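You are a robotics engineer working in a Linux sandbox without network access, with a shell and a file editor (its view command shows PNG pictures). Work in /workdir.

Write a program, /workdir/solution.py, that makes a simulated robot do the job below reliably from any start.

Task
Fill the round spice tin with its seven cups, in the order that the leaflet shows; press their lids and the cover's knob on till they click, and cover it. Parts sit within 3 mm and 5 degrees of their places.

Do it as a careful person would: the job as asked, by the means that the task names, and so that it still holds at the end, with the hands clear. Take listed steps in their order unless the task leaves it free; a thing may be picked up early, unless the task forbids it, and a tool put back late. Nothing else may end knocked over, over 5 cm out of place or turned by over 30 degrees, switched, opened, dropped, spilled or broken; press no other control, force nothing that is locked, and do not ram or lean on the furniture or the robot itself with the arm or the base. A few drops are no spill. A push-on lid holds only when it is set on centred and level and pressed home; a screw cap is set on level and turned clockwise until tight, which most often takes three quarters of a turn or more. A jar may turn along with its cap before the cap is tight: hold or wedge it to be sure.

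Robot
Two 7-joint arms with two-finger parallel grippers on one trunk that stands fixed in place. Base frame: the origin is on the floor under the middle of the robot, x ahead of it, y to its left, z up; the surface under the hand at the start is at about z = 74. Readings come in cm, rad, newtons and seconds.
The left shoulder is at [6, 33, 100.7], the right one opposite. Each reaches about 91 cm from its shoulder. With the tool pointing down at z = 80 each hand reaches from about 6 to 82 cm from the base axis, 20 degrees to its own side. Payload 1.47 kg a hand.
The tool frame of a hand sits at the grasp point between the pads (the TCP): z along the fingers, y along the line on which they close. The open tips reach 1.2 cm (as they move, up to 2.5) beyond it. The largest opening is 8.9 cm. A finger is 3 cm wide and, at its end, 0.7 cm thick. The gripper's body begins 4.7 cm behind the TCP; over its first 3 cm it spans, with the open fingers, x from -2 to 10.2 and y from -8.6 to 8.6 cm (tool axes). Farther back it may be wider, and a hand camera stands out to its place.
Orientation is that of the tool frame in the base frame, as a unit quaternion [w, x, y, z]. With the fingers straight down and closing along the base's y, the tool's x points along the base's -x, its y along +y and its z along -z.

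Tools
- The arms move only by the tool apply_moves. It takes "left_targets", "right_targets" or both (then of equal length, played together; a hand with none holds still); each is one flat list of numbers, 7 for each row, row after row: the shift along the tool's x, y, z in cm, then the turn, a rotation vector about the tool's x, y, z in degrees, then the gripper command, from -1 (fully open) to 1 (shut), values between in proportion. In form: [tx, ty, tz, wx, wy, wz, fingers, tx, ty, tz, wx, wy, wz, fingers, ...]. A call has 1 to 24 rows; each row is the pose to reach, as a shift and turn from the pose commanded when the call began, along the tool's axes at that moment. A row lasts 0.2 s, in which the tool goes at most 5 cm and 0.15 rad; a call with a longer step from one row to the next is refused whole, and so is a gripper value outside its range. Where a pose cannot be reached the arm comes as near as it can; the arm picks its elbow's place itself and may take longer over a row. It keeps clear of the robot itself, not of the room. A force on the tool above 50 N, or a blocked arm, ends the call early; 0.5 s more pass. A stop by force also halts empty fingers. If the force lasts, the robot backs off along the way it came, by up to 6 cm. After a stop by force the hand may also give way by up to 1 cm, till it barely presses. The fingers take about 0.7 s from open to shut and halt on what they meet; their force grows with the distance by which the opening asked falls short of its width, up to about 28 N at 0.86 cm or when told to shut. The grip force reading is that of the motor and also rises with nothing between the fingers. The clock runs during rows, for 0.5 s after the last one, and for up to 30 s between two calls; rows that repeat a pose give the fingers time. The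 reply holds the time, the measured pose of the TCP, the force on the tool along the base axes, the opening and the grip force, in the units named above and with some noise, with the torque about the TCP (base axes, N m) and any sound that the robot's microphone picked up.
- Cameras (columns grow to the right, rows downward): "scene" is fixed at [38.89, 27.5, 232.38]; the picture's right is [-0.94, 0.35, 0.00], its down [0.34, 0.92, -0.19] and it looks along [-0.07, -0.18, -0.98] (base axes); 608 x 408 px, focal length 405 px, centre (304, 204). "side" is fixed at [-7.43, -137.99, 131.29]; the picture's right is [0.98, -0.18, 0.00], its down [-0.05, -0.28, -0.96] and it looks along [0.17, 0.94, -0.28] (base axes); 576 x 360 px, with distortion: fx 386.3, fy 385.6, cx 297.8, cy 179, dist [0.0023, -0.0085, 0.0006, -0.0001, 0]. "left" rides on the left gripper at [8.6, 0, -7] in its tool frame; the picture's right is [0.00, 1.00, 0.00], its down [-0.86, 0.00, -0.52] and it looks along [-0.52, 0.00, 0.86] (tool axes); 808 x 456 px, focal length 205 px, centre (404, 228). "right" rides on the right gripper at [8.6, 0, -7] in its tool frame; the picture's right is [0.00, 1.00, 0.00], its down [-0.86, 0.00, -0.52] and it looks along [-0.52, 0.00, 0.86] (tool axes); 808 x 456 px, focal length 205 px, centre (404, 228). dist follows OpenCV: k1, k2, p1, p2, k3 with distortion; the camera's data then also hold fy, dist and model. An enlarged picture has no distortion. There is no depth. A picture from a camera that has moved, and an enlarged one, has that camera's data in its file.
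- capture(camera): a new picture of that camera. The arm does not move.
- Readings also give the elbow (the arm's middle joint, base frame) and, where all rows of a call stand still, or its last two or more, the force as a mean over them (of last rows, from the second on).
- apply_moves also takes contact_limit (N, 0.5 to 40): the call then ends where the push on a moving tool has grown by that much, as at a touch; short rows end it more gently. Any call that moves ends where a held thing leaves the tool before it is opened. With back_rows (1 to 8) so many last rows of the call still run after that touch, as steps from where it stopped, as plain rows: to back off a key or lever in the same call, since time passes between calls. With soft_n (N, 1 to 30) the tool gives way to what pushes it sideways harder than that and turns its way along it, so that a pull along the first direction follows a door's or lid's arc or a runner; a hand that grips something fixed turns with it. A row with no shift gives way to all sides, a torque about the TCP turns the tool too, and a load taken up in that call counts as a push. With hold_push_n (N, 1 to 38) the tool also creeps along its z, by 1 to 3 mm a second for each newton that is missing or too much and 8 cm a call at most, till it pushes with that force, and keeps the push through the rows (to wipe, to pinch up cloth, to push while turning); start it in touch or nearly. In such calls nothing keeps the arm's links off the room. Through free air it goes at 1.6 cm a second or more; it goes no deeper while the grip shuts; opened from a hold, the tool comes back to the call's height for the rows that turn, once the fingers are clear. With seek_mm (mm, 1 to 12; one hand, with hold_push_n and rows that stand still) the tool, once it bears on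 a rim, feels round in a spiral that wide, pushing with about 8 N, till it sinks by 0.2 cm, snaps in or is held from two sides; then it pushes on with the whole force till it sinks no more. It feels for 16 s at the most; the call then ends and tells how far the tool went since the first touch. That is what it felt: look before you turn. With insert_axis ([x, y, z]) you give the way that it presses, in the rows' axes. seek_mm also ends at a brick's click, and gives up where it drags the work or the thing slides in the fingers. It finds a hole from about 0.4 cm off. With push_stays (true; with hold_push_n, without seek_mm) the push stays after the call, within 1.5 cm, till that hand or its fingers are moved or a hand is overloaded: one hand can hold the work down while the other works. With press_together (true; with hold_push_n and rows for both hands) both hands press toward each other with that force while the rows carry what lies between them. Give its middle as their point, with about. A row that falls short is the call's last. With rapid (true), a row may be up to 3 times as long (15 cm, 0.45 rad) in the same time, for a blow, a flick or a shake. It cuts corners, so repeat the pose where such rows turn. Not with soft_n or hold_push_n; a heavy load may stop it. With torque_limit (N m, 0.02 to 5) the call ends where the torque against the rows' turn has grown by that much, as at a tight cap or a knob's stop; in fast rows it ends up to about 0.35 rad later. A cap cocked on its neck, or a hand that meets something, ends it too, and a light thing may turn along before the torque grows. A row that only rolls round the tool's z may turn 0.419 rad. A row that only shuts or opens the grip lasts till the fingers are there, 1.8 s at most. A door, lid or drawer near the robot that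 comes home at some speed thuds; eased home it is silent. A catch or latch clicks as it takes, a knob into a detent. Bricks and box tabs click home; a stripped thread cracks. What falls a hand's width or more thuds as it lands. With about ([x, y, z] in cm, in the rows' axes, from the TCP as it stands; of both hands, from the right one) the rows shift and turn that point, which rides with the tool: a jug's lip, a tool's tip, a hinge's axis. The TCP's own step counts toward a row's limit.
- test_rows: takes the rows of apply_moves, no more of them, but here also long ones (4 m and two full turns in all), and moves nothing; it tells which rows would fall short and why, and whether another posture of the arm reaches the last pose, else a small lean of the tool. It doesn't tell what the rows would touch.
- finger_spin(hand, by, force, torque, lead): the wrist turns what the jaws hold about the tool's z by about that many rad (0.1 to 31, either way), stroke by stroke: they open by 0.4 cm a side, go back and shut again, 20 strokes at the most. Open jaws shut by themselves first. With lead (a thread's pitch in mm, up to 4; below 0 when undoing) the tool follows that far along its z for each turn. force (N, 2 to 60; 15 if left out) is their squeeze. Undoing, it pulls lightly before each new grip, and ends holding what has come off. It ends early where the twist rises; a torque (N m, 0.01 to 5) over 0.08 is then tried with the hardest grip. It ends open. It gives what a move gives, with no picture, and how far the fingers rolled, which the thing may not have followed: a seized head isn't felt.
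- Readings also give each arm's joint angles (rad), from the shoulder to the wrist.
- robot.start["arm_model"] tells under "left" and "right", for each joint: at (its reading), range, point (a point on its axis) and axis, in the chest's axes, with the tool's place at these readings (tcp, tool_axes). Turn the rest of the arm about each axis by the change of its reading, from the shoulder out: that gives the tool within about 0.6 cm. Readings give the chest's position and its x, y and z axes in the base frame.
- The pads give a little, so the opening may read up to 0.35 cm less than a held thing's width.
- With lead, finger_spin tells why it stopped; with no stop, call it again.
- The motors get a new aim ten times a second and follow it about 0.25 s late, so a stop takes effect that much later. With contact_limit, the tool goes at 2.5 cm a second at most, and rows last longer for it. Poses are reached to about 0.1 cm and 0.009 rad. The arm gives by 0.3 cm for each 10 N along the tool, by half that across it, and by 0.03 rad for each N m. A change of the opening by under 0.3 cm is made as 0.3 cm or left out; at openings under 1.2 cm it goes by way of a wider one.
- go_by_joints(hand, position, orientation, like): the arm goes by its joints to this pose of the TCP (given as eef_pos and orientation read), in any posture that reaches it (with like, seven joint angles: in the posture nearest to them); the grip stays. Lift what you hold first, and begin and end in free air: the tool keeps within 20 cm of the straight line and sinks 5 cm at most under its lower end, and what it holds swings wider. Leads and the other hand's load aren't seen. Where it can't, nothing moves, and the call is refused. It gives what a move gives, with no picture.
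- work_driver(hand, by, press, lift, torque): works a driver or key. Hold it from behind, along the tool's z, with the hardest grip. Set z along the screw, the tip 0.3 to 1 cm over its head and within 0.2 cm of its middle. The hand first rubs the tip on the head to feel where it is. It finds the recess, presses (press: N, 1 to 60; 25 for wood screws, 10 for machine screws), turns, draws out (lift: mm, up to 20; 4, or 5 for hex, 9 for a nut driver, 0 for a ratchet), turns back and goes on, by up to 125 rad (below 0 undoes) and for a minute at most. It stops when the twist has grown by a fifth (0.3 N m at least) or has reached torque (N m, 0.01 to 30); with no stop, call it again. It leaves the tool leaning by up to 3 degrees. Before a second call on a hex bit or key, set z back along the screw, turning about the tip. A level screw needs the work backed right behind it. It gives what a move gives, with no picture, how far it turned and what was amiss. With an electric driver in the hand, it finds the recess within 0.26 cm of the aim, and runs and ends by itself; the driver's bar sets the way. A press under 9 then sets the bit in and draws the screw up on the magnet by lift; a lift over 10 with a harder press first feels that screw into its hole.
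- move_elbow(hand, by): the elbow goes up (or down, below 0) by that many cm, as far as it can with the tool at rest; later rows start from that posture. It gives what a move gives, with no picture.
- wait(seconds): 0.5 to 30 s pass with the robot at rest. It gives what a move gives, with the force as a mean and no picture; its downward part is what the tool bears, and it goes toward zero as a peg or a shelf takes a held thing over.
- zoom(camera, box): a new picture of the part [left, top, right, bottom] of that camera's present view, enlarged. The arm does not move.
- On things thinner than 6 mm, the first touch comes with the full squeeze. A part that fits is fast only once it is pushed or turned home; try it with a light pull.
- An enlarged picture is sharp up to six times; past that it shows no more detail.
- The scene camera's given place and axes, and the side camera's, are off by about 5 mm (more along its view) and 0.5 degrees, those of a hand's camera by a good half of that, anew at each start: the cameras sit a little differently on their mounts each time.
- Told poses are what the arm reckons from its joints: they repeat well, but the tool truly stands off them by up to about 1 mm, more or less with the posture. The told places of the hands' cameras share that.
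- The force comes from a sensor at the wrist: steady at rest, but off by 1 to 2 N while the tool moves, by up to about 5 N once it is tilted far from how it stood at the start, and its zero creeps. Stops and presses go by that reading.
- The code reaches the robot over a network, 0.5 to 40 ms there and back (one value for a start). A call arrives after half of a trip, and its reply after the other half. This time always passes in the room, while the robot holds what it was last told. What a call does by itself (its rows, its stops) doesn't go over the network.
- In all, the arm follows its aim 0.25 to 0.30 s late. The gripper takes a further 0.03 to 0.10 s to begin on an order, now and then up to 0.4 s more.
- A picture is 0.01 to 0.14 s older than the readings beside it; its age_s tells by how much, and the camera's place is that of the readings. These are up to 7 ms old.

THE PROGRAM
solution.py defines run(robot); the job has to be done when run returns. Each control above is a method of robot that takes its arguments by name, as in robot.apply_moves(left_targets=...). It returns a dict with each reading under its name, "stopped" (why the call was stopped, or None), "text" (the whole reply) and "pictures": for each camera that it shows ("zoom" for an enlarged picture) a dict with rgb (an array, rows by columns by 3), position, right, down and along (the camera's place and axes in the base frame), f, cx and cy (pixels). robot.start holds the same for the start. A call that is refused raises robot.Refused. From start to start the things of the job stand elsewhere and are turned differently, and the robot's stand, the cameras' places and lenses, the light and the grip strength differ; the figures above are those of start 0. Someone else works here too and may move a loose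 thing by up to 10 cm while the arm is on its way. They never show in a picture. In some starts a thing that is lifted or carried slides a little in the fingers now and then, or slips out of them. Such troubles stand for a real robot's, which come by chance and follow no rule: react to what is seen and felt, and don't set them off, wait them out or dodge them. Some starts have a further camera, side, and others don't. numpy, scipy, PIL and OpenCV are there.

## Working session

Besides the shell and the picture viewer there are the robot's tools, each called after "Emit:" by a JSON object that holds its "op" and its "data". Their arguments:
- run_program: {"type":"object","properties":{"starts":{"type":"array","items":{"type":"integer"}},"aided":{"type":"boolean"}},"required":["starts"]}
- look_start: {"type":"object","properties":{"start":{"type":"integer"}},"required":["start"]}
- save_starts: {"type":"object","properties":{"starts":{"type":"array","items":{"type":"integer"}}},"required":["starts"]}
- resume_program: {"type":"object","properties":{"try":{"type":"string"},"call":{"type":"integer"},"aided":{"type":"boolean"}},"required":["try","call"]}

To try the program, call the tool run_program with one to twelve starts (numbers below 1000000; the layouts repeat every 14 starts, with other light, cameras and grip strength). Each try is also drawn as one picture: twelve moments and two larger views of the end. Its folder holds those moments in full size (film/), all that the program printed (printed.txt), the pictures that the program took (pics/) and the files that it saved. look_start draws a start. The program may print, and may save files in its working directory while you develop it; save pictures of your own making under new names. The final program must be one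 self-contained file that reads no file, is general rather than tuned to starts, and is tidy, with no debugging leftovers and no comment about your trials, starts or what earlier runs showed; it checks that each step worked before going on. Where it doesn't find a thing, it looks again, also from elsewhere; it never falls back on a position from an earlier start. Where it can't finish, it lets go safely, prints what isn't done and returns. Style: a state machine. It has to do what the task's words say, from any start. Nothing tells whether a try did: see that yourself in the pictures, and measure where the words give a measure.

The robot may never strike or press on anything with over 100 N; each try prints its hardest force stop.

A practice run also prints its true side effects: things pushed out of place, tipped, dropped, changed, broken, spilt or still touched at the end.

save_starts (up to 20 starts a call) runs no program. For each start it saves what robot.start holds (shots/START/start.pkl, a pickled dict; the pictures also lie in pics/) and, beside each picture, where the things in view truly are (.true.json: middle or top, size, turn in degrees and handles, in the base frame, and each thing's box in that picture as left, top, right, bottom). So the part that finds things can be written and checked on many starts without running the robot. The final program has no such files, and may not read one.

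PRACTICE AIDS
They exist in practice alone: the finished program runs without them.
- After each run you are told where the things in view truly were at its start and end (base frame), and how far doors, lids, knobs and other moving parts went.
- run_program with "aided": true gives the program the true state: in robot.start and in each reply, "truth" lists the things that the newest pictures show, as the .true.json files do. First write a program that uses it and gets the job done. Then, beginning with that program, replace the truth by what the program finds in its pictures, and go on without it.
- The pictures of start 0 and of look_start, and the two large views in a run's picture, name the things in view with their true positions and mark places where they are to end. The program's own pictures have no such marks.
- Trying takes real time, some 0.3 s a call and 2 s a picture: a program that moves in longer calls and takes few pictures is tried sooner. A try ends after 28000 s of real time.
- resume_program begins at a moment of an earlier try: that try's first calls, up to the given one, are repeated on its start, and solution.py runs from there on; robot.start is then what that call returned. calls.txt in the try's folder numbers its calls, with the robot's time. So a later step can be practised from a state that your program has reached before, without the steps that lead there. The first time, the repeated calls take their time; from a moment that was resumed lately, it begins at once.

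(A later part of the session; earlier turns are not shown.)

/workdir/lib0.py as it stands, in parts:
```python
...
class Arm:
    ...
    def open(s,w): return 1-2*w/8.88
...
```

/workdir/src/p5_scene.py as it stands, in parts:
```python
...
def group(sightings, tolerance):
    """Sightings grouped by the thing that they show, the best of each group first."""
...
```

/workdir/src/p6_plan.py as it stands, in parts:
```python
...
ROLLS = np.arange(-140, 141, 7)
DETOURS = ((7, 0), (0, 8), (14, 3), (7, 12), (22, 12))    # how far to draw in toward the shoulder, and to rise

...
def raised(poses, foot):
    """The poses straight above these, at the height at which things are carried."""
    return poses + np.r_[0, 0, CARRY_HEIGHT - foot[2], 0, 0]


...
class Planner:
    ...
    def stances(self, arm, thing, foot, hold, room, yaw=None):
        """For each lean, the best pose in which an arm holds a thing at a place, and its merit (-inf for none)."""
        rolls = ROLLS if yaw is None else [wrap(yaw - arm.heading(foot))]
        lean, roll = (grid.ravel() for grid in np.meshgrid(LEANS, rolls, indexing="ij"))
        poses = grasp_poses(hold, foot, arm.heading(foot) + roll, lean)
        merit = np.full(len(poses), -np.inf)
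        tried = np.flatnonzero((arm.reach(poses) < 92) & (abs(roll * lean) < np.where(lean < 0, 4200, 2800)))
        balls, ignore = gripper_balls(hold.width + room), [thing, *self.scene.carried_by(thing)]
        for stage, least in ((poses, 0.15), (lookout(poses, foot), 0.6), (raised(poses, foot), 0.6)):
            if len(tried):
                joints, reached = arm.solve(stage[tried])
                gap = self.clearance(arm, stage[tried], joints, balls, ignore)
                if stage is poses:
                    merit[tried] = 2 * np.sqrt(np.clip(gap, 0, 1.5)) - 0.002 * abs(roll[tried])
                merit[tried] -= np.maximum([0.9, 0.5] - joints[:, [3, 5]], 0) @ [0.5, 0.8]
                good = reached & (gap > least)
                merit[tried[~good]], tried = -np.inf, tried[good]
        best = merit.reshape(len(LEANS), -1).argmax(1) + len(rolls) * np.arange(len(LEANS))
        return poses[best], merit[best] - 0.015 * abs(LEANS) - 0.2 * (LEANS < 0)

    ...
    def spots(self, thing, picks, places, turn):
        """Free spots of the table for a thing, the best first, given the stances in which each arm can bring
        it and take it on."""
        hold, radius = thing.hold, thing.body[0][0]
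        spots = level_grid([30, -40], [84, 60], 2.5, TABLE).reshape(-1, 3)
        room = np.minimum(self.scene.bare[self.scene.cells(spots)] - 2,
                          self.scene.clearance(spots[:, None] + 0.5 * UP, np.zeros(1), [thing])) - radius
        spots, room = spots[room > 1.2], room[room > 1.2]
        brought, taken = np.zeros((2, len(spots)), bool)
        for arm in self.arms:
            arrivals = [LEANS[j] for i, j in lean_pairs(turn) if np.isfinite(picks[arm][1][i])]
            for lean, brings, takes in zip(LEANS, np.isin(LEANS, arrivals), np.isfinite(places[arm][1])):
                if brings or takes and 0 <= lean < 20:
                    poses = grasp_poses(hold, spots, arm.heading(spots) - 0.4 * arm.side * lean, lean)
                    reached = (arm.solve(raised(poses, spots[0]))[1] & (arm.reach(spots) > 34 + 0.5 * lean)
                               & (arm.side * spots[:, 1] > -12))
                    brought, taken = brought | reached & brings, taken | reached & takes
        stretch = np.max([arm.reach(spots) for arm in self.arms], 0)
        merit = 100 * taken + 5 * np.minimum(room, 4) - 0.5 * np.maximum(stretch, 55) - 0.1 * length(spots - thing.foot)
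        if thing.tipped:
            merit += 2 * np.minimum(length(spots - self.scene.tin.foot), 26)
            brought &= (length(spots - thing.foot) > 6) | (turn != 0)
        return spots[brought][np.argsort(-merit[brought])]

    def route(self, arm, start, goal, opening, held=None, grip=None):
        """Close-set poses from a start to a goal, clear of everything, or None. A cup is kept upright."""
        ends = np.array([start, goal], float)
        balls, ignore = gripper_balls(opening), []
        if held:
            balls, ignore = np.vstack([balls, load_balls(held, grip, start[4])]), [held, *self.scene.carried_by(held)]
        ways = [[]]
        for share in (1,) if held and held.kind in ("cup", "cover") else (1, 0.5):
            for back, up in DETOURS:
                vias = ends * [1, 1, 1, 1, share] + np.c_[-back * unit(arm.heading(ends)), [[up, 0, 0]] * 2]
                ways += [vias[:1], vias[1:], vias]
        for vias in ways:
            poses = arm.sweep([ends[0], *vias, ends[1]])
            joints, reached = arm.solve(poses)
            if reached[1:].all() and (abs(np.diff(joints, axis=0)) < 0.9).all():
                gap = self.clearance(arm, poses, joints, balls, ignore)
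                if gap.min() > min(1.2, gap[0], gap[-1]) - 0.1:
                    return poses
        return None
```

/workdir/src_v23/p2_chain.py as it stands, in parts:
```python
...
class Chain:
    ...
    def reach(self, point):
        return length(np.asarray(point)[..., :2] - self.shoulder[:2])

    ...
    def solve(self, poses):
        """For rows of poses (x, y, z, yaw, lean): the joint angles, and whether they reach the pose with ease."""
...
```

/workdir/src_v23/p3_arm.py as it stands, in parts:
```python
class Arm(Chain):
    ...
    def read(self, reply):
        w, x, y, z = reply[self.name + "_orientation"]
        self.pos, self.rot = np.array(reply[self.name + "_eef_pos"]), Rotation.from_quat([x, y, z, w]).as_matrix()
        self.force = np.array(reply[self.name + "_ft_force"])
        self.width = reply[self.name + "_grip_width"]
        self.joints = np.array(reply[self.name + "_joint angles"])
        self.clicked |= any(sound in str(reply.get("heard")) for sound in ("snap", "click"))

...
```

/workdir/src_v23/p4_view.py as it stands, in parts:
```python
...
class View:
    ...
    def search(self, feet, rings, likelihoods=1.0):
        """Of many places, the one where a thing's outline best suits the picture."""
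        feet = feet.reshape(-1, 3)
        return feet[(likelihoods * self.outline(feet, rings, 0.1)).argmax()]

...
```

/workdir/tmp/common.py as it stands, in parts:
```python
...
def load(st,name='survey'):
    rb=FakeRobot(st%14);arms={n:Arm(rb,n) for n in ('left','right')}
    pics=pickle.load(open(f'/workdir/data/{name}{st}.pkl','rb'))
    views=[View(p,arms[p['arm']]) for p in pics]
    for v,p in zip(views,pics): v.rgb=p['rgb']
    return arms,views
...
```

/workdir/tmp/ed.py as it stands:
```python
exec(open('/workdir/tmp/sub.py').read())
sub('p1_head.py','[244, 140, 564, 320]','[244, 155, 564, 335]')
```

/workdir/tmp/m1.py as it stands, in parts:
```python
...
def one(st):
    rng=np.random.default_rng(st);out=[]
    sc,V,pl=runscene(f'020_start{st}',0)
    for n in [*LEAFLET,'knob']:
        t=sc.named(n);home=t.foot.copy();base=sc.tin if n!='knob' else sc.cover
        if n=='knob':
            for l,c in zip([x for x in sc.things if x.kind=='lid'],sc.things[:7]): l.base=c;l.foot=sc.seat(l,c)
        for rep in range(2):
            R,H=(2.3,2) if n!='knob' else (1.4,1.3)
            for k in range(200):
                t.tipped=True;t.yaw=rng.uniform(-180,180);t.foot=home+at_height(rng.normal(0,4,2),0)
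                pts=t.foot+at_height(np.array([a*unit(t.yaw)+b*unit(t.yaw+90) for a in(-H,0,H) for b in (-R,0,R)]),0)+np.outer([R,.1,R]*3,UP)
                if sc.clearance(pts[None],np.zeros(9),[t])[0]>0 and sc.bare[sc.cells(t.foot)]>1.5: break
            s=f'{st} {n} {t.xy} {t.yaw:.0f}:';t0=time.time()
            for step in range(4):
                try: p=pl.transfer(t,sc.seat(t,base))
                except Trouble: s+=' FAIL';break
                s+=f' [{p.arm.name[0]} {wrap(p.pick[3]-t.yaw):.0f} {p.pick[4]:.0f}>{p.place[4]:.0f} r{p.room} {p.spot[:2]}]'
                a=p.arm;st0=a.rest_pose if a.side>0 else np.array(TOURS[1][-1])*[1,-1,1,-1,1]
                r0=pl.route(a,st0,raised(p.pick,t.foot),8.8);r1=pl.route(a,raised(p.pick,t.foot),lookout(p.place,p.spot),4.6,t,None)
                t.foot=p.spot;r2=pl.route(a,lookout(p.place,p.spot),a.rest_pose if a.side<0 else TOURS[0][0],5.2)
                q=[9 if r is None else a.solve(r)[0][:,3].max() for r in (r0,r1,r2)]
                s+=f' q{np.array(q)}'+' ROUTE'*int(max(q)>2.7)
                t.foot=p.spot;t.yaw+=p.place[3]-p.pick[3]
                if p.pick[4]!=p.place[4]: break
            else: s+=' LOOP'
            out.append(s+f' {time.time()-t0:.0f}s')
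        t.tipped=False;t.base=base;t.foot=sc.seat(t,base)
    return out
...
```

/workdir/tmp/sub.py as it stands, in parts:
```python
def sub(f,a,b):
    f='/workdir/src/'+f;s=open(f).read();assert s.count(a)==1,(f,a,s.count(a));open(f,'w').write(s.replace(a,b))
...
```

```bash
cd /workdir && grep ROUTE tmp/o.txt | cut -c1-220 | head -40; echo; grep -c ROUTE tmp/o.txt; grep -c FAIL tmp/o.txt; cat tmp/common.py; cat tmp/lay.py; nproc
```

```text
200 mustard [51.08  9.57] -47: [l 0 32>32 r0.6 [ 35. -10.]] q[2.63 2.53 2.53] [r 0 -32>48 r2.0 [40. 10.]] q[2.6  2.61 2.77] ROUTE 4s
200 chilli [ 71.36 -10.97] 1: [r 0 0>0 r2.0 [40.  0.]] q[1.45 2.22 2.48] [r 0 -25>48 r2.0 [40. 10.]] q[1.6  2.55 2.77] ROUTE 5s
200 chilli [66.92 -0.37] 22: [r 90 0>0 r2.0 [40.  0.]] q[1.45 2.22 2.48] [l 0 -25>55 r2.0 [40. 10.]] q[2.44 3.04 3.04] ROUTE 6s
200 cumin [73.64 -2.64] 95: [r 0 18>18 r2.0 [40.  0.]] q[1.45 2.52 2.62] [r 0 -32>48 r2.0 [40. 10.]] q[1.49 2.55 2.77] ROUTE 5s
200 cardamom [49.57 -0.88] -20: [l 0 -25>55 r2.0 [40. 10.]] q[2.44 3.04 3.04] ROUTE 2s
200 knob [ 46.36 -11.88] 6: [r 0 -32>55 r2.0 [42.5 -7.5]] q[1.58 2.83 2.96] ROUTE 2s
200 knob [46.54 -6.3 ] -6: [r 0 -32>55 r2.0 [45. -5.]] q[1.52 2.73 2.9 ] ROUTE 2s
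201 urad [ 35.37 -11.65] -124: [r 0 -25>55 r2.0 [ 67.5 -10. ]] q[2.84 2.84 2.65] ROUTE 1s
201 chilli [ 78.08 -20.86] -64: [r 0 18>18 r2.0 [37.5 -7.5]] q[1.49 2.75 2.76] ROUTE [r 0 -32>55 r2.0 [42.5 -7.5]] q[1.84 2.72 2.91] ROUTE 5s
201 cardamom [61.99 -2.46] -117: [r 0 -25>55 r2.0 [42.5 -7.5]] q[1.81 2.78 2.91] ROUTE 2s
201 masoor [37.87  2.04] -13: [l 0 -32>55 r2.0 [40. 10.]] q[2.44 3.04 3.04] ROUTE 2s
201 masoor [34.84 -3.04] 44: [r 0 -32>55 r2.0 [42.5 -7.5]] q[1.74 2.74 2.91] ROUTE 2s
201 knob [76.52  6.92] -92: [l -90 -12>-12 r2.0 [45. -5.]] q[2.44 1.6  1.78] [r 0 -32>55 r2.0 [45. -5.]] q[1.48 2.73 2.9 ] ROUTE 6s
202 turmeric [68.74 13.89] -55: [l 0 0>0 r2.0 [45. -5.]] q[2.44 1.94 1.94] [r 0 -32>55 r2.0 [45. -5.]] q[1.91 2.75 2.9 ] ROUTE 4s
202 urad [57.54  0.96] -5: [r 90 0>0 r2.0 [45. -5.]] q[1.49 2.19 2.48] [r 0 -32>55 r2.0 [45. -5.]] q[2.01 2.76 2.9 ] ROUTE 5s
202 chilli [67.48  6.19] -169: [r 0 -18>55 r2.0 [52.5 -2.5]] q[1.78 2.82 2.81] ROUTE 2s
202 cumin [48.32  9.83] -91: [r 0 -18>55 r2.0 [45. -5.]] q[1.83 2.75 2.9 ] ROUTE 1s
202 masoor [47.68  5.21] 48: [r 0 -25>55 r2.0 [50.  0.]] q[1.45 2.51 2.73] ROUTE 2s
203 cumin [47.88 -1.52] 174: [r 0 -25>55 r2.0 [ 45. -10.]] q[2.29 2.7  2.9 ] ROUTE 2s
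203 cumin [ 45.23 -13.13] 109: [r 0 -32>55 r2.0 [ 45. -10.]] q[2.16 2.7  2.9 ] ROUTE 2s
203 cardamom [ 34.44 -12.62] 25: [r 0 -32>55 r2.0 [ 40. -10.]] q[2.03 3.04 3.04] ROUTE 2s
203 cardamom [35.98 -5.21] -101: [r 0 -25>55 r2.0 [ 50. -10.]] q[2.63 2.77 2.87] ROUTE 2s
203 masoor [ 58.99 -20.07] 40: [r 0 -32>55 r2.0 [ 65.  -22.5]] q[1.45 2.34 2.73] ROUTE 1s
203 masoor [ 57.81 -17.68] 153: [r -0 -25>55 r2.0 [ 45. -10.]] q[2.23 2.81 2.95] ROUTE 2s
204 mustard [46.2  -7.98] 95: [r 0 -25>48 r2.0 [55.  -7.5]] q[1.91 2.58 2.78] ROUTE 2s
204 urad [44.1  -0.01] -105: [r 0 -25>48 r2.0 [55.  -7.5]] q[2.32 2.58 2.78] ROUTE 2s
204 urad [42.41 -1.24] 29: [r 0 -12>-12 r2.0 [32.5  0. ]] q[1.86 2.13 2.46] [r 0 -32>48 r2.0 [55.  -7.5]] q[1.7  2.58 2.78] ROUTE 4s
204 chilli [ 60.13 -13.61] -72: [r 0 -32>48 r2.0 [ 60. -15.]] q[1.63 2.58 9.  ] ROUTE 2s
204 cumin [ 42.15 -15.53] -28: [r 0 -32>48 r2.0 [ 57.5 -15. ]] q[2.   2.56 2.77] ROUTE 2s
204 cumin [ 52.49 -17.86] 40: [r 0 -32>48 r2.0 [ 57.5 -15. ]] q[1.46 2.56 2.77] ROUTE 2s
204 cardamom [ 65.71 -26.5 ] 93: [r 0 -32>48 r2.0 [ 57.5 -15. ]] q[1.49 2.56 2.77] ROUTE 2s
204 masoor [ 26.12 -13.17] 159: [r -0 -32>55 r2.0 [ 50. -10.]] q[2.94 2.94 2.87] ROUTE 2s
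204 masoor [ 31.04 -23.58] 33: [r 0 -32>40 r2.0 [ 55. -10.]] q[2.36 2.59 2.73] ROUTE 2s
205 turmeric [41.4 16.1] -111: [l 0 -32>55 r2.0 [45. 10.]] q[2.44 2.81 2.81] ROUTE 2s
205 mustard [48.66  0.44] -13: [l 0 -18>55 r2.0 [40. 10.]] q[2.44 3.04 3.04] ROUTE 1s
205 mustard [45.53  3.43] 168: [r 0 -32>48 r2.0 [40. 10.]] q[2.23 2.55 2.76] ROUTE 2s
205 urad [41.77 -1.12] 158: [r 0 -25>48 r2.0 [40. 10.]] q[2.33 2.55 2.76] ROUTE 2s
205 chilli [59.89 -4.66] 52: [r 0 32>32 r2.0 [45.  -7.5]] q[2.04 2.71 2.79] ROUTE [r 0 -32>55 r2.0 [45.  -7.5]] q[1.53 2.77 2.92] ROUTE 5s
205 cumin [ 26.02 -10.25] 91: [r 0 -32>55 r2.0 [ 45. -10.]] q[2.34 2.81 2.95] ROUTE 2s
205 cardamom [ 65.74 -24.02] -167: [r 90 25>25 r2.0 [42.5 -7.5]] q[1.76 2.7  2.76] ROUTE [r 0 -25>55 r2.0 [42.5 -7.5]] q[2.02 2.86 2.96] ROUTE 6s

91
12
import pickle,glob,time,sys,os
import numpy as np
np.set_printoptions(precision=2,suppress=True,linewidth=190)
for f in sorted(glob.glob('/workdir/src/p*.py')): exec(compile(open(f).read(),f,'exec'))
TRUTH=pickle.load(open('/workdir/data/truth.pkl','rb'))
class FakeRobot:
    def __init__(s,st): s.start=pickle.load(open(f'/workdir/shots/{st}/start.pkl','rb'))
def load(st,name='survey'):
    rb=FakeRobot(st%14);arms={n:Arm(rb,n) for n in ('left','right')}
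    pics=pickle.load(open(f'/workdir/data/{name}{st}.pkl','rb'))
    views=[View(p,arms[p['arm']]) for p in pics]
    for v,p in zip(views,pics): v.rgb=p['rgb']
    return arms,views
def tabletint(arms,views):
    G=level_grid([32,-40],[80,40],.5,TABLE)
    for a in arms.values():
        a.table_tint=np.median(np.vstack([v.sample(G,v.tints)[v.shows(G)] for v in views if v.arm is a]),0)
def tname(n): return 'lid' if 'lid' in n else 'knob' if 'knob' in n else 'cover' if 'cover' in n else n.split()[0]
def loadscene(st):
    arms,views=load(st);tabletint(arms,views[:10])
    for n,e in pickle.load(open(f'data/cal{st}.pkl','rb')).items(): arms[n].mount_error=np.r_[e,0][:7]
    things=[Thing(k,n,at_height(xy,TABLE)) for k,n,xy in pickle.load(open(f'data/things{st}.pkl','rb'))]
    return arms,views,Scene(things,views[:10])
def drawscene(sc):
    H=(sc.room<=0).sum(0);im=cv2.applyColorMap(np.uint8(H*23),cv2.COLORMAP_JET);im[H==0]=60;im[(H==0)&(sc.bare==0)]=110
    im=cv2.resize(im,None,fx=2,fy=2,interpolation=0)
    for t in sc.things:
        p=(t.xy-WORK_AREA[0])/sc.CELL*2;cv2.circle(im,(int(p[1]),int(p[0])),int(BODIES[t.kind][0][0]/sc.CELL*2),(255,255,255),1)
    return im[::-1,::-1].copy()
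class FA:
    pass
def runpics(d):
    d=glob.glob(f'/workdir/runs/{d}')[0];P=sum((pickle.load(open(f,'rb')) for f in sorted(glob.glob(d+'/pics*.pkl'))),[])
    last={p['arm']:p for p in P}
    for p in P: p['tint'],p['mount']=last[p['arm']]['tint'],last[p['arm']]['mount']
    return P
def mkview(p):
    a=FA();a.pos=p['pos'];a.rot=p['rot'];a.width=p.get('width') or gw(p);a.mount_error=np.r_[p['mount'],0][:7];a.table_tint=p['tint'];q=dict(p,rgb=cv2.imdecode(p['rgb'],1));v=View(q,a);v.rgb=q['rgb'];return v
def mkscene(p):
    T=[Thing(k,n,f.copy(),None,b is not None,fa,yaw=y) for k,n,f,b,fa,y in p['things']]
    for t,x in zip(T,p['things']): t.base=None if x[3] is None else T[x[3]]
    sc=Scene.__new__(Scene);sc.things=T;sc.tin,sc.cover=sc.named('tin'),sc.named('cover');return sc
def canvas(v,k=1,gain=1.3): return cv2.resize(np.uint8(np.clip(v.rgb[...,::-1]*gain,0,255)),None,fx=k,fy=k,interpolation=cv2.INTER_CUBIC)
def dots(im,px,col,k=1):
    for u,w in px:
        if abs(u)<5000 and abs(w)<5000: cv2.circle(im,(int((u+.5)*k*8-4),int((w+.5)*k*8-4)),8,col,-1,cv2.LINE_AA,3)
def drawfit(im,v,foot,rings,k=1,band=.2):
    for r in rings:
        dots(im,v.project(circle(foot+r.height*UP,r.radius,24)),(0,255,0),k);dots(im,v.edge(foot,r,band,rings),(0,0,255),k)
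def label(im,s): cv2.putText(im,str(s),(3,14),0,.5,(0,255,255),1);return im
def sheet(ims,cols,out='tmp/a.png',w=None):
    if w: ims=[cv2.resize(i,(w,int(i.shape[0]*w/i.shape[1])),interpolation=cv2.INTER_AREA) for i in ims]
    H=max(i.shape[0] for i in ims);W=max(i.shape[1] for i in ims);ims=[np.pad(i,((0,H-i.shape[0]),(0,W-i.shape[1]),(0,0))) for i in ims]
    while len(ims)%cols: ims.append(ims[0]*0)
    cv2.imwrite(out,np.vstack([np.hstack(ims[i:i+cols]) for i in range(0,len(ims),cols)]))
def truefoot(p,t):
    c=[x for x in p['truth'] or [] if tname(x['name'])==t.name]
    if not c: return None
    x=min(c,key=lambda x:length(np.array(x['centre'][:2])-t.xy));return np.r_[x['centre'][:2],x['foot_top_z'][0]]

def gw(p):
    if p['thing'] is None or p['state']=='survey': return 8.88
    h=HOLDS[p['things'][p['thing']][0]]
    return {'aim':h.width,'grasp':h.width+h.room,'check':h.width+.6}.get(p['state'],5.2)
def surveys(P):
    i=0
    while i<len(P):
        if P[i]['state']!='survey': i+=1;continue
        yield i;i+=14
def runscene(d,k,st=None):
    """scene of k-th survey"""
    P=runpics(d);i=list(surveys(P))[k];V=[mkview(p) for p in P[i:i+14]]
    sc=Scene(mkscene(P[min(i+14,len(P)-1)]).things,V)
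    st=int(d.split('start')[1]);rb=FakeRobot(st if os.path.exists(f'/workdir/shots/{st}') else st%14)
    pl=Planner([Arm(rb,'left'),Arm(rb,'right')]);pl.scene=sc
    return sc,V,pl
import json
def plainpics(d):
    d=f'/workdir/runs/{d}';Z=[int(l.split()[0]) for l in open(d+'/calls.txt') if 'zoom' in l]
    F=sorted(glob.glob(d+'/pics/*_zoom.json'),key=lambda f:int(os.path.basename(f).split('_')[0]))
    return [dict(json.load(open(f)),call=z,file=f[:-4]+'png') for z,f in zip(Z[-len(F):],F)]


def lay(job,thing,rng):
    """test rig: lay an upright part on its side at a random spot"""
    pl,sc=job.planner,job.scene;job.thing=thing;job.base=None
    keep=HOLDS[thing.kind];h=Hold(keep.width,keep.room,.4,1.9,2.0) if thing.kind=='cup' else Hold(2.8,1.4,.4,1.6,1.7)
    HOLDS[thing.kind]=h
    try:
        picks={a:pl.stances(a,thing,thing.foot,h,h.room) for a in job.arms}
        opts=[(t,i,j,a) for t in (90,-90,65,-65) for i,j in lean_pairs(t) for a in job.arms if np.isfinite(picks[a][1][i])]
        for k in range(120 if opts else 0):
            spot=np.r_[rng.uniform(36,80),rng.uniform(-32,40),TABLE]
            if sc.bare[sc.cells(spot)]<5 or sc.clearance(spot[None,None]+.5*UP,np.zeros(1),[thing])[0]<4: continue
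            rng.shuffle(opts);opts.sort(key=lambda o:(abs(o[0])<80,o[0]>0))
            st={a:pl.stances(a,thing,spot,h,2,a.heading(spot)+rng.uniform(-130,130)*(1 if k%2 else .4)) for a in job.arms}
            o=[o for o in opts if np.isfinite(st[o[3]][1][o[2]])]
            if o: break
        else: print('cannot lay',thing.name);return
        t,i,j,a=o[0];job.arm=a;job.plan=Transfer(a,picks[a][0][i],st[a][0][j],h.room,spot)
        job.travel(a,raised(job.plan.pick,thing.foot));a.move(opening=h.width+h.room,rest=3);job.descend(job.plan.pick[2],.3);job.grasp()
    finally: HOLDS[thing.kind]=keep
    thing.tipped=True;job.carry();job.put_aside();thing.yaw=job.plan.place[3]+(180 if t>0 else 0)
    print('laid',thing.name,spot,wrap(thing.yaw),LEANS[i],LEANS[j])
def run(robot):
    spy=Spy(robot);job=Job(spy);spy.job=job;spy.state='survey';job.attempt=1
    rng=np.random.default_rng(int(robot.start['left_eef_pos'][0]*100))
    try:
        job.begin();job.survey()
        for n in rng.permutation([*LEAFLET,'knob']):
            try: lay(job,job.scene.named(n),rng)
            except (Trouble,spy.Refused) as e: print(n,e);job.recover()
        job.park();print('laid at call',spy.n);spy.state='data'
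        for tour in TOURS:
            for arm in job.arms:
                for pose in tour:
                    job.travel(arm,np.array(pose)*[1,arm.side,1,arm.side,1])
                    if arm.opening<8: arm.move(opening=FULLY_OPEN)
                    arm.look(FAR_BOX)
        job.park()
    finally:
        for p in spy.pics:
            a=next(a for a in job.arms if a.name==p['arm']);p['tint'],p['mount']=a.table_tint,a.mount_error
        pickle.dump(spy.pics,open('pics.pkl','wb'))
2
```

```bash
cd /workdir && for d in runs/024_*; do echo $d; cat $d/printed.txt | cut -c1-300; grep -h 'go_by' $d/log.txt | python3 -c "
import sys,re
for l in sys.stdin:
    m=re.search(r'q \[(.*?)\]',l)
    q=[float(x) for x in m.group(1).split()]
    if q[3]>=2.6: print('   ',l[:60].split(' f ')[0],q)
"; done; python3 -c "
import pickle
s=pickle.load(open('shots/0/start.pkl','rb'));print(s['arm_model']['left'])"
```

```text
runs/024_start202
laid knob [ 38.09 -10.36  74.  ] 15.51129834867396 48 -25
masoor no clear way for the right arm
laid chilli [37.94 24.91 74.  ] -33.54245240572254 48 -32
laid cardamom [ 52.64 -18.76  74.  ] -5.086296915914517 48 -25
laid mustard [ 45.23 -12.09  74.  ] 6.435145337085629 40 -32
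laid turmeric [48.43  6.59 74.  ] -3.261071106072535 55 -25
laid cumin [57.62 12.37 74.  ] -73.10008162011304 48 -25
laid urad [52.53 18.73 74.  ] 3.979237584970946 40 -12
laid at call 192
runs/024_start203
laid turmeric [ 79.98 -20.86  74.  ] 159.3142413055695 -32 40
masoor no clear way for the right arm
laid chilli [39.99 -0.48 74.  ] 97.22260665857084 48 -32
cardamom it found no way there; nothing moved
laid mustard [53.07 -4.43 74.  ] -175.08909799297123 -32 40
laid cumin [36.52 12.97 74.  ] 12.068902369853475 40 -32
laid urad [ 36.57 -19.52  74.  ] 83.32380145185965 48 -25
laid knob [ 65.75 -23.07  74.  ] 77.94530916623648 48 -32
laid at call 168
runs/024_start205
laid knob [51.69  3.66 74.  ] -79.37228631810322 55 -18
laid cardamom [37.51  8.41 74.  ] 22.483380785279394 48 -25
laid cumin [60.71 -0.89 74.  ] 48.03611849164872 48 -6
laid chilli [ 37.69 -16.22  74.  ] 0.2047555542263808 25 -32
turmeric the fingers do not hold the turmeric
laid masoor [70.36 -3.37 74.  ] -96.0853076580766 -32 40
mustard no clear way for the left arm
laid urad [45.79 22.77 74.  ] -40.58393547385867 55 -18
laid at call 182
runs/024_start208
mustard no clear way for the left arm
laid knob [51.74 29.7  74.  ] -46.18885662467565 55 -18
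laid urad [49.65 20.47 74.  ] -43.856933826175094 55 -18
laid cumin [41.93 -9.65 74.  ] -11.980269775424603 55 -25
laid chilli [39.36 -1.3  74.  ] 38.02668554754766 55 -18
laid cardamom [ 38.74 -20.35  74.  ] 127.06891968890602 55 -18
laid turmeric [40.37 19.74 74.  ] -113.76213570536441 -32 40
laid masoor [ 51.02 -14.42  74.  ] -10.478673901624575 48 -25
laid at call 183
{'at': [0.72955, -0.28623, -0.08884, 1.97501, -0.02513, 1.45438, -2.49198], 'range': [[-3.05433, 3.05433], [-2.02458, 2.05949], [-3.05433, 3.05433], [-0.05236, 3.15905], [-3.05433, 3.05433], [-1.65806, 3.10669], [-3.05433, 3.05433]], 'point': [[6.0, 33.0, 0.0], [6.0, 33.0, 0.0], [-0.17, 38.52, 28.11], [3.88, 35.52, 29.58], [31.86, 14.61, 33.21], [31.86, 14.61, 33.21], [37.9, 10.04, 23.5]], 'axis': [[0.0, 0.0, -1.0], [0.6666, 0.7454, 0.0], [0.2105, -0.1883, -0.9593], [0.6005, 0.7992, -0.025], [-0.792, 0.5989, 0.1186], [0.6031, 0.7977, 0.0], [0.0019, -0.0014, 1.0]], 'slides': [False, False, False, False, False, False, False], 'tcp': [37.87, 10.06, 8.52], 'tool_axes': [[-1.0, -0.0022, 0.0019], [-0.0022, 1.0, 0.0015], [-0.0019, 0.0014, -1.0]]}Traceback (most recent call last):
  File "<string>", line 5, in <module>
    q=[float(x) for x in m.group(1).split()]
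       ~~~~~^^^
ValueError: could not convert string to float: '0.02,'
Traceback (most recent call last):
  File "<string>", line 5, in <module>
    q=[float(x) for x in m.group(1).split()]
       ~~~~~^^^
ValueError: could not convert string to float: '0.01,'
Traceback (most recent call last):
  File "<string>", line 5, in <module>
    q=[float(x) for x in m.group(1).split()]
       ~~~~~^^^
ValueError: could not convert string to float: '0.02,'
Traceback (most recent call last):
  File "<string>", line 5, in <module>
    q=[float(x) for x in m.group(1).split()]
       ~~~~~^^^
ValueError: could not convert string to float: '0.0,'
```

```bash
cd /workdir && for d in runs/024_*; do echo $d; grep -h 'go_by' $d/log.txt | python3 -c "
import sys,re
for l in sys.stdin:
    m=re.search(r' q \[(.*?)\]',l)
    q=[float(x) for x in m.group(1).split()]
    if q[3]>=2.6: print('   ',l[:60].split(' f ')[0],q)
"; done; grep -n -i -B3 -A3 'refus\|no way' runs/024_start203/calls.txt | cut -c1-330 | head -30
```

```text
runs/024_start202
    153 277.4 go_by l [44.42, 24.23, 96.47] [-0.6, -0.6, 0.7, 2.6, 0.9, 0.9, -1.2]
runs/024_start203
    77 136.4 go_by r [33.77, -11.22, 86.94] [-0.4, -0.6, 0.9, 2.8, 1.3, 1.0, -2.0]
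    79 139.0 go_by r [32.71, -24.73, 97.43] [-0.4, -1.0, 0.5, 2.8, 0.6, 1.2, -0.9]
    124 224.8 go_by r [33.77, -22.11, 98.23] [-0.1, -1.0, 0.5, 2.8, 0.4, 1.0, 0.1]
    125 226.3 go_by r [34.56, -13.08, 93.29] [0.2, -0.8, 0.7, 2.9, 0.1, 0.5, 0.8]
    126 228.0 go_by r [32.35, -3.18, 88.44] [-0.1, -0.6, 1.2, 2.7, -0.5, 0.4, 1.7]
    127 229.0 go_by r [31.21, -0.32, 87.02] [-0.2, -0.6, 1.4, 2.6, -0.6, 0.5, 1.9]
    133 242.8 go_by r [32.94, -3.49, 87.1] [-0.1, -0.5, 1.1, 2.8, 0.0, 0.1, 0.9]
    134 244.8 go_by r [34.34, -6.67, 87.15] [-0.1, -0.5, 1.0, 2.8, 0.7, 0.4, -0.1]
runs/024_start205
    43 62.5 go_by l [39.39, 26.87, 100.03] [-0.5, -0.8, 0.6, 2.6, 0.5, 1.0, -0.1]
    44 63.9 go_by l [46.72, 19.67, 95.48] [-0.5, -0.6, 0.9, 2.6, 0.3, 0.5, 0.3]
    128 226.9 go_by l [35.49, 25.22, 94.93] [-0.4, -1.0, 0.5, 2.9, 0.8, 1.0, -0.9]
    129 228.7 go_by l [38.93, 17.47, 87.15] [-0.4, -0.6, 0.8, 2.9, 1.6, 0.7, -1.9]
    136 244.3 go_by l [34.82, 26.23, 95.76] [-0.4, -1.0, 0.5, 2.9, 0.7, 1.0, -0.9]
    161 293.9 go_by l [38.73, 18.65, 96.4] [-0.3, -0.7, 0.7, 2.6, 0.6, 1.0, -0.7]
runs/024_start208
    43 63.4 go_by l [43.34, 17.37, 98.11] [-0.4, -0.6, 0.7, 2.6, 0.7, 0.8, -0.7]
    136 250.2 go_by r [38.29, -19.83, 87.57] [-0.5, -0.6, 1.0, 2.7, 0.2, 0.7, -1.9]
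```

```bash
cd /workdir && sed -n 70,82p runs/024_start203/calls.txt | cut -c1-330; grep -n '^7[0-9] \|^8[0-2] ' runs/024_start203/log.txt | cut -c1-200
```

```text
70 124.0 s apply_moves
71 128.0 s apply_moves
72 129.0 s apply_moves
73 130.3 s apply_moves
74 131.8 s apply_moves
75 132.5 s apply_moves
76 134.8 s go_by_joints
77 136.4 s go_by_joints
78 139.0 s go_by_joints
79 140.4 s go_by_joints
80 141.8 s go_by_joints
81 143.5 s go_by_joints
82 144.6 s go_by_joints
70:70 124.0 apply r [39.86, 0.72, 79.87] f [0.5, -0.3, -0.3] tq [0.07, 0.07, -0.04] w 4.6 q    
71:71 128.0 apply r [39.81, 0.8, 78.57] f [0.2, -0.3, 0.5] tq [0.02, 0.03, -0.03] w 4.6 q  stopped in row 16 (right hand): the force on the tool changed by as much as  
72:72 129.0 apply r [39.81, 0.8, 78.57] f [0.4, -0.3, 0.0] tq [0.0, 0.04, -0.03] w 4.6 q  stopped in row 3 (right hand): the force on the tool changed by as much as   
73:73 130.3 apply r [39.82, 0.79, 78.58] f [0.3, -0.2, 0.0] tq [0.03, 0.03, -0.02] w 5.17 q    
74:74 131.8 apply r [39.83, 0.67, 86.7] f [0.3, 0.0, -0.2] tq [-0.01, 0.03, -0.01] w 5.17 q    
75:75 132.5 apply r [39.7, 2.14, 87.34] f [0.5, -0.1, 0.2] tq [0.03, 0.05, -0.04] w 5.17 q    
76:76 134.8 go_by r [36.89, -5.23, 87.13] f [0.2, -0.4, 0.2] tq [0.06, 0.02, 0.01] w 5.17 q [-0.7 -0.4  1.4  2.4  0.6  0.9 -1.3]   
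77:77 136.4 go_by r [33.77, -11.22, 86.94] f [0.4, -0.7, -0.1] tq [0.09, 0.01, 0.03] w 5.17 q [-0.4 -0.6  0.9  2.8  1.3  1.  -2. ]   
78:79 139.0 go_by r [32.71, -24.73, 97.43] f [0.1, -0.1, 0.1] tq [0.01, -0.03, 0.02] w 5.17 q [-0.4 -1.   0.5  2.8  0.6  1.2 -0.9]   
79:80 140.4 go_by r [28.01, -32.97, 106.03] f [0.5, -0.2, -0.4] tq [0.04, 0.07, 0.0] w 5.17 q [-1.  -1.1  0.5  2.4  0.4  1.8 -0.6]   
80:81 141.8 go_by l [38.79, 30.61, 97.31] f [0.0, 0.0, 0.0] tq [-0.01, -0.03, 0.01] w 8.89 q [-1.1 -0.5  1.   2.2  0.4  1.5 -0.2]   
81:82 143.5 go_by l [46.27, 27.81, 91.08] f [0.3, -0.2, -0.2] tq [-0.02, 0.0, -0.01] w 8.89 q [-2.  -0.5  1.9  1.9  0.5  1.6 -0. ]   
```

```bash
cd /workdir && cp -r src src_v24 && cat > tmp/e.py <<'EOF'
exec(open('/workdir/tmp/sub.py').read())
f='src/p6_plan.py'
sub(f,'''                merit[tried] -= np.maximum([0.9, 0.5] - joints[:, [3, 5]], 0) @ [0.5, 0.8]
''','''                merit[tried] -= np.maximum([0.9, 0.5] - joints[:, [3, 5]], 0) @ [0.5, 0.8]
                merit[tried] -= 2 * np.maximum(joints[:, 3] - FOLDED, 0)
''')
sub(f,'''                    reached = (arm.solve(raised(poses, spots[0]))[1] & (arm.reach(spots) > 34 + 0.5 * lean)
                               & (arm.side * spots[:, 1] > -12))
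''','''                    joints, reached = arm.solve(raised(poses, spots[0]))
                    reached &= (joints[:, 3] < FOLDED) & (arm.reach(spots) > 34) & (arm.side * spots[:, 1] > -12)
''')
sub(f,'''DETOURS = (''','''FOLDED = 2.6    # the elbow's angle beyond which the wrist comes close to the trunk
DETOURS = (''')
sub(f,'''        ways = [[]]
        for share in (1,) if held and held.kind in ("cup", "cover") else (1, 0.5):''','''        ways, cramped = [[]], []
        for share in (1,) if held and held.kind in ("cup", "cover") else (1, 0.5, 0):''')
sub(f,'''                if gap.min() > min(1.2, gap[0], gap[-1]) - 0.1:
                    return poses
        return None''','''                if gap.min() > min(1.2, gap[0], gap[-1]) - 0.1:
                    if joints[:, 3].max() < max(FOLDED, *joints[[0, -1], 3]) + 0.15:
                        return poses
                    cramped.append(poses)
        return cramped[0] if cramped else None''')
EOF
cat tmp/sub.py; python3 tmp/e.py; sed -i 's/max(q)>2.7/max(q)>2.8/' tmp/m1.py; OMP_NUM_THREADS=1 OPENBLAS_NUM_THREADS=1 timeout 570 python3 tmp/m1.py | cut -c1-220 | head -40
```

```text
def sub(f,a,b):
    f='/workdir/src/'+f;s=open(f).read();assert s.count(a)==1,(f,a,s.count(a));open(f,'w').write(s.replace(a,b))
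def cut(f,a,b,new):
    f='/workdir/src/'+f;s=open(f).read();i=s.index(a);j=s.index(b,i) if b else len(s);open(f,'w').write(s[:i]+new+s[j:])
192 fail 12 direct 132
200 chilli [66.92 -0.37] 22: [r 90 0>0 r2.0 [40.  0.]] q[1.45 2.22 2.48] [l 0 -25>55 r2.0 [40. 10.]] q[2.44 3.04 3.04] ROUTE 6s
200 cardamom [49.57 -0.88] -20: [l 0 -25>55 r2.0 [40. 10.]] q[2.44 3.04 3.04] ROUTE 2s
200 knob [ 46.36 -11.88] 6: [r 0 -32>55 r2.0 [42.5 -7.5]] q[1.58 2.83 2.96] ROUTE 2s
200 knob [46.54 -6.3 ] -6: [r 0 -32>55 r2.0 [45. -5.]] q[1.52 2.73 2.9 ] ROUTE 2s
201 urad [ 35.37 -11.65] -124: [r 0 -25>55 r2.0 [ 67.5 -10. ]] q[2.84 2.84 2.65] ROUTE 1s
201 chilli [ 78.08 -20.86] -64: [r 0 18>18 r2.0 [37.5 -7.5]] q[1.49 2.75 2.76] [r 0 -32>55 r2.0 [42.5 -7.5]] q[1.84 2.72 2.91] ROUTE 4s
201 cardamom [61.99 -2.46] -117: [r 0 -25>55 r2.0 [42.5 -7.5]] q[1.81 2.78 2.91] ROUTE 1s
201 masoor [37.87  2.04] -13: [l 0 -32>55 r2.0 [40. 10.]] q[2.44 3.04 3.04] ROUTE 1s
201 masoor [34.84 -3.04] 44: [r 0 -32>55 r2.0 [42.5 -7.5]] q[1.74 2.74 2.91] ROUTE 1s
201 knob [76.52  6.92] -92: [l -90 -12>-12 r2.0 [45. -5.]] q[2.44 1.6  1.78] [r 0 -32>55 r2.0 [45. -5.]] q[1.48 2.73 2.9 ] ROUTE 6s
202 turmeric [68.74 13.89] -55: [l 0 0>0 r2.0 [45. -5.]] q[2.44 1.94 1.94] [r 0 -32>55 r2.0 [45. -5.]] q[1.91 2.75 2.9 ] ROUTE 4s
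202 urad [57.54  0.96] -5: [r 90 0>0 r2.0 [45. -5.]] q[1.49 2.19 2.48] [r 0 -32>55 r2.0 [45. -5.]] q[2.01 2.76 2.9 ] ROUTE 5s
202 chilli [67.48  6.19] -169: [r 0 -18>55 r2.0 [52.5 -2.5]] q[1.78 2.82 2.81] ROUTE 1s
202 cumin [48.32  9.83] -91: [r 0 -18>55 r2.0 [45. -5.]] q[1.83 2.75 2.9 ] ROUTE 2s
203 cumin [47.88 -1.52] 174: [r 0 -25>55 r2.0 [ 45. -10.]] q[2.29 2.7  2.9 ] ROUTE 2s
203 cumin [ 45.23 -13.13] 109: [r 0 -32>55 r2.0 [ 45. -10.]] q[2.16 2.7  2.9 ] ROUTE 2s
203 cardamom [ 34.44 -12.62] 25: [r 0 -32>55 r2.0 [ 40. -10.]] q[2.03 3.04 3.04] ROUTE 2s
203 cardamom [35.98 -5.21] -101: [r 0 -25>55 r2.0 [ 50. -10.]] q[2.63 2.77 2.87] ROUTE 2s
203 masoor [ 57.81 -17.68] 153: [r -0 -25>55 r2.0 [ 45. -10.]] q[2.23 2.81 2.95] ROUTE 2s
203 knob [ 90.41 -20.76] -85: [r 90 40>40 r2.0 [40. 10.]] q[1.78 2.47 2.69] [l 0 0>0 r2.0 [32.5 10. ]] q[2.52 2.65 2.65] [l 0 -32>55 r2.0 [ 40. -10.]] q[2.45 2.56 2.51] 9s
204 chilli [ 60.13 -13.61] -72: [r 0 -32>48 r2.0 [ 60. -15.]] q[1.63 2.58 9.  ] ROUTE 2s
204 masoor [ 26.12 -13.17] 159: [r -0 -32>55 r2.0 [ 50. -10.]] q[2.94 2.94 2.87] ROUTE 1s
205 turmeric [41.4 16.1] -111: [l 0 -32>55 r2.0 [45. 10.]] q[2.44 2.81 2.81] ROUTE 2s
205 mustard [48.66  0.44] -13: [l 0 -18>55 r2.0 [40. 10.]] q[2.44 3.04 3.04] ROUTE 2s
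205 chilli [59.89 -4.66] 52: [r 0 32>32 r2.0 [45.  -7.5]] q[2.04 2.71 2.79] [r 0 -32>55 r2.0 [45.  -7.5]] q[1.53 2.77 2.92] ROUTE 4s
205 cumin [ 26.02 -10.25] 91: [r 0 -32>55 r2.0 [ 45. -10.]] q[2.34 2.81 2.95] ROUTE 1s
205 cardamom [ 65.74 -24.02] -167: [r 90 25>25 r2.0 [42.5 -7.5]] q[1.76 2.7  2.76] [r 0 -25>55 r2.0 [42.5 -7.5]] q[2.02 2.86 2.96] ROUTE 6s
205 masoor [ 62.21 -17.16] 52: [r 0 -25>55 r2.0 [45. 10.]] q[1.45 2.5  9.  ] ROUTE 2s
205 masoor [ 59.79 -15.43] 172: [r 0 -18>55 r2.0 [ 45. -10.]] q[2.11 2.81 2.95] ROUTE 2s
205 knob [54.36  0.71] 143: [r -0 25>25 r0.6 [42.5 -5. ]] q[1.49 2.66 2.73] [r 0 -32>55 r2.0 [42.5 -7.5]] q[1.58 2.83 2.96] ROUTE 4s
206 urad [ 41.52 -15.44] 45: [r 0 -25>55 r2.0 [ 40. -10.]] q[2.   3.04 3.04] ROUTE 2s
206 masoor [ 78.9  -14.63] 6: [r 0 12>12 r2.0 [ 40. -10.]] q[1.45 2.64 2.67] [r 0 -32>55 r2.0 [ 40. -10.]] q[1.81 3.04 3.04] ROUTE 4s
206 masoor [81.02 -9.01] 5: [r 0 18>18 r2.0 [40. -5.]] q[1.45 2.63 2.68] [r 0 -32>55 r2.0 [ 40. -10.]] q[1.67 3.04 3.04] ROUTE 4s
206 knob [59.37  6.01] 98: [r 0 6>6 r2.0 [45.  -2.5]] q[1.45 2.27 2.5 ] [r 0 -32>55 r2.0 [45. -5.]] q[1.47 2.73 2.9 ] ROUTE 5s
207 turmeric [ 70.33 -23.24] 27: [r 0 0>0 r2.0 [ 35.  -12.5]] q[1.45 2.63 2.64] [r 0 -32>48 r2.0 [ 42.5 -10. ]] q[2.01 2.64 2.8 ] ROUTE 4s
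207 mustard [45.86  6.67] 123: [r 0 -25>55 r2.0 [47.5 -7.5]] q[1.63 2.71 2.89] ROUTE 1s
207 urad [31.91 -1.68] -58: [l 0 -18>55 r2.0 [40. 10.]] q[2.45 3.04 3.04] ROUTE 2s
207 chilli [65.09 -9.4 ] -136: [r 0 -25>55 r2.0 [47.5 -7.5]] q[1.87 2.73 2.89] ROUTE 2s
207 cumin [39.09 -1.83] 43: [r 0 -25>55 r2.0 [42.5 -7.5]] q[1.7  2.83 2.96] ROUTE 2sTraceback (most recent call last):
  File "/workdir/tmp/e.py", line 3, in <module>
    sub(f,'''                merit[tried] -= np.maximum([0.9, 0.5] - joints[:, [3, 5]], 0) @ [0.5, 0.8]
    ~~~^^^^^^^^^^^^^^^^^^^^^^^^^^^^^^^^^^^^^^^^^^^^^^^^^^^^^^^^^^^^^^^^^^^^^^^^^^^^^^^^^^^^^^^^^^^^^^^^
    ''','''                merit[tried] -= np.maximum([0.9, 0.5] - joints[:, [3, 5]], 0) @ [0.5, 0.8]
    ^^^^^^^^^^^^^^^^^^^^^^^^^^^^^^^^^^^^^^^^^^^^^^^^^^^^^^^^^^^^^^^^^^^^^^^^^^^^^^^^^^^^^^^^^^^^^^^^^
                    merit[tried] -= 2 * np.maximum(joints[:, 3] - FOLDED, 0)
                    ^^^^^^^^^^^^^^^^^^^^^^^^^^^^^^^^^^^^^^^^^^^^^^^^^^^^^^^^
    ''')
    ^^^^
  File "<string>", line 2, in sub
FileNotFoundError: [Errno 2] No such file or directory: '/workdir/src/src/p6_plan.py'
```

```bash
cd /workdir && sed -i "s#f='src/p6_plan.py'#f='p6_plan.py'#" tmp/e.py && python3 tmp/e.py && OMP_NUM_THREADS=1 OPENBLAS_NUM_THREADS=1 timeout 570 python3 tmp/m1.py | cut -c1-200 | head -24
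```

```text
192 fail 12 direct 132
200 masoor [64.24 -5.69] -149: [l 0 -32>55 r2.0 [40.  0.]] q[2.44 2.54 9.  ] ROUTE 2s
200 knob [46.54 -6.3 ] -6: [l 0 -32>55 r2.0 [45. -5.]] q[2.44 2.5  9.  ] ROUTE 3s
201 urad [ 35.37 -11.65] -124: [r 0 -25>48 r2.0 [32.5 10. ]] q[2.84 2.84 2.68] ROUTE 1s
201 urad [32.86 -4.92] -96: [r 0 -18>55 r2.0 [35.  -7.5]] q[2.64 2.99 2.83] ROUTE 2s
201 chilli [ 78.08 -20.86] -64: [r 0 18>18 r2.0 [37.5 -7.5]] q[1.49 2.6  2.68] [r 0 -18>55 r2.0 [37.5 -7.5]] q[2.19 2.7  2.81] ROUTE 4s
203 chilli [ 68.62 -16.76] -81: [r 0 -25>55 r2.0 [32.5  7.5]] q[1.45 2.56 9.  ] ROUTE 2s
203 masoor [ 58.99 -20.07] 40: [r 0 -32>55 r2.0 [32.5  7.5]] q[1.45 2.51 9.  ] ROUTE 2s
205 cardamom [ 69.02 -25.09] 75: [r 0 -25>55 r2.0 [40.  0.]] q[1.45 2.54 9.  ] ROUTE 2s
207 urad [30.9  9.4] 37: [l 0 -32>48 r2.0 [32.5 10. ]] q[2.45 2.84 2.72] ROUTE 2s
207 cardamom [ 63.46 -12.13] 61: [r 0 -25>55 r2.0 [32.5  7.5]] q[1.45 2.52 9.  ] ROUTE 2s
207 knob [ 78.04 -12.84] 96: [l -90 55>55 r2.0 [35.  -7.5]] q[2.47 2.84 2.76] ROUTE [l 0 -32>48 r2.0 [35.  -7.5]] q[2.44 2.57 2.54] 8s
208 turmeric [ 41.72 -19.77] 164: [r 0 -18>55 r2.0 [37.5  7.5]] q[2.72 2.82 2.95] ROUTE 2s
208 mustard [39.66 -1.73] 126: [r 0 -32>55 r2.0 [40.  0.]] q[2.09 2.54 9.  ] ROUTE 2s
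208 masoor [ 58.11 -23.28] 50: [r 0 -25>55 r2.0 [40.  0.]] q[1.45 2.54 9.  ] ROUTE 2s
209 masoor [42.47 27.25] -92: [l 0 -18>55 r2.0 [32.5 -7.5]] q[2.48 2.85 2.51] ROUTE 2s
209 knob [51.73 -6.95] 127: [r 0 -32>55 r2.0 [45. -5.]] q[1.98 2.52 9.  ] ROUTE 2s
209 knob [59.6  -7.67] 83: [r 0 -32>55 r2.0 [45. -5.]] q[1.45 2.52 9.  ] ROUTE 2s
210 masoor [ 58.17 -27.61] 69: [r 0 -32>55 r2.0 [37.5  2.5]] q[1.58 2.54 9.  ] ROUTE 2s
211 urad [ 35.1  -16.58] -98: [r 0 -32>48 r2.0 [40.  0.]] q[2.81 2.81 2.68] ROUTE 2s
211 cumin [ 43.39 -27.09] 177: [r 0 -18>55 r2.0 [40.  5.]] q[2.81 2.82 9.  ] ROUTE 2s
```

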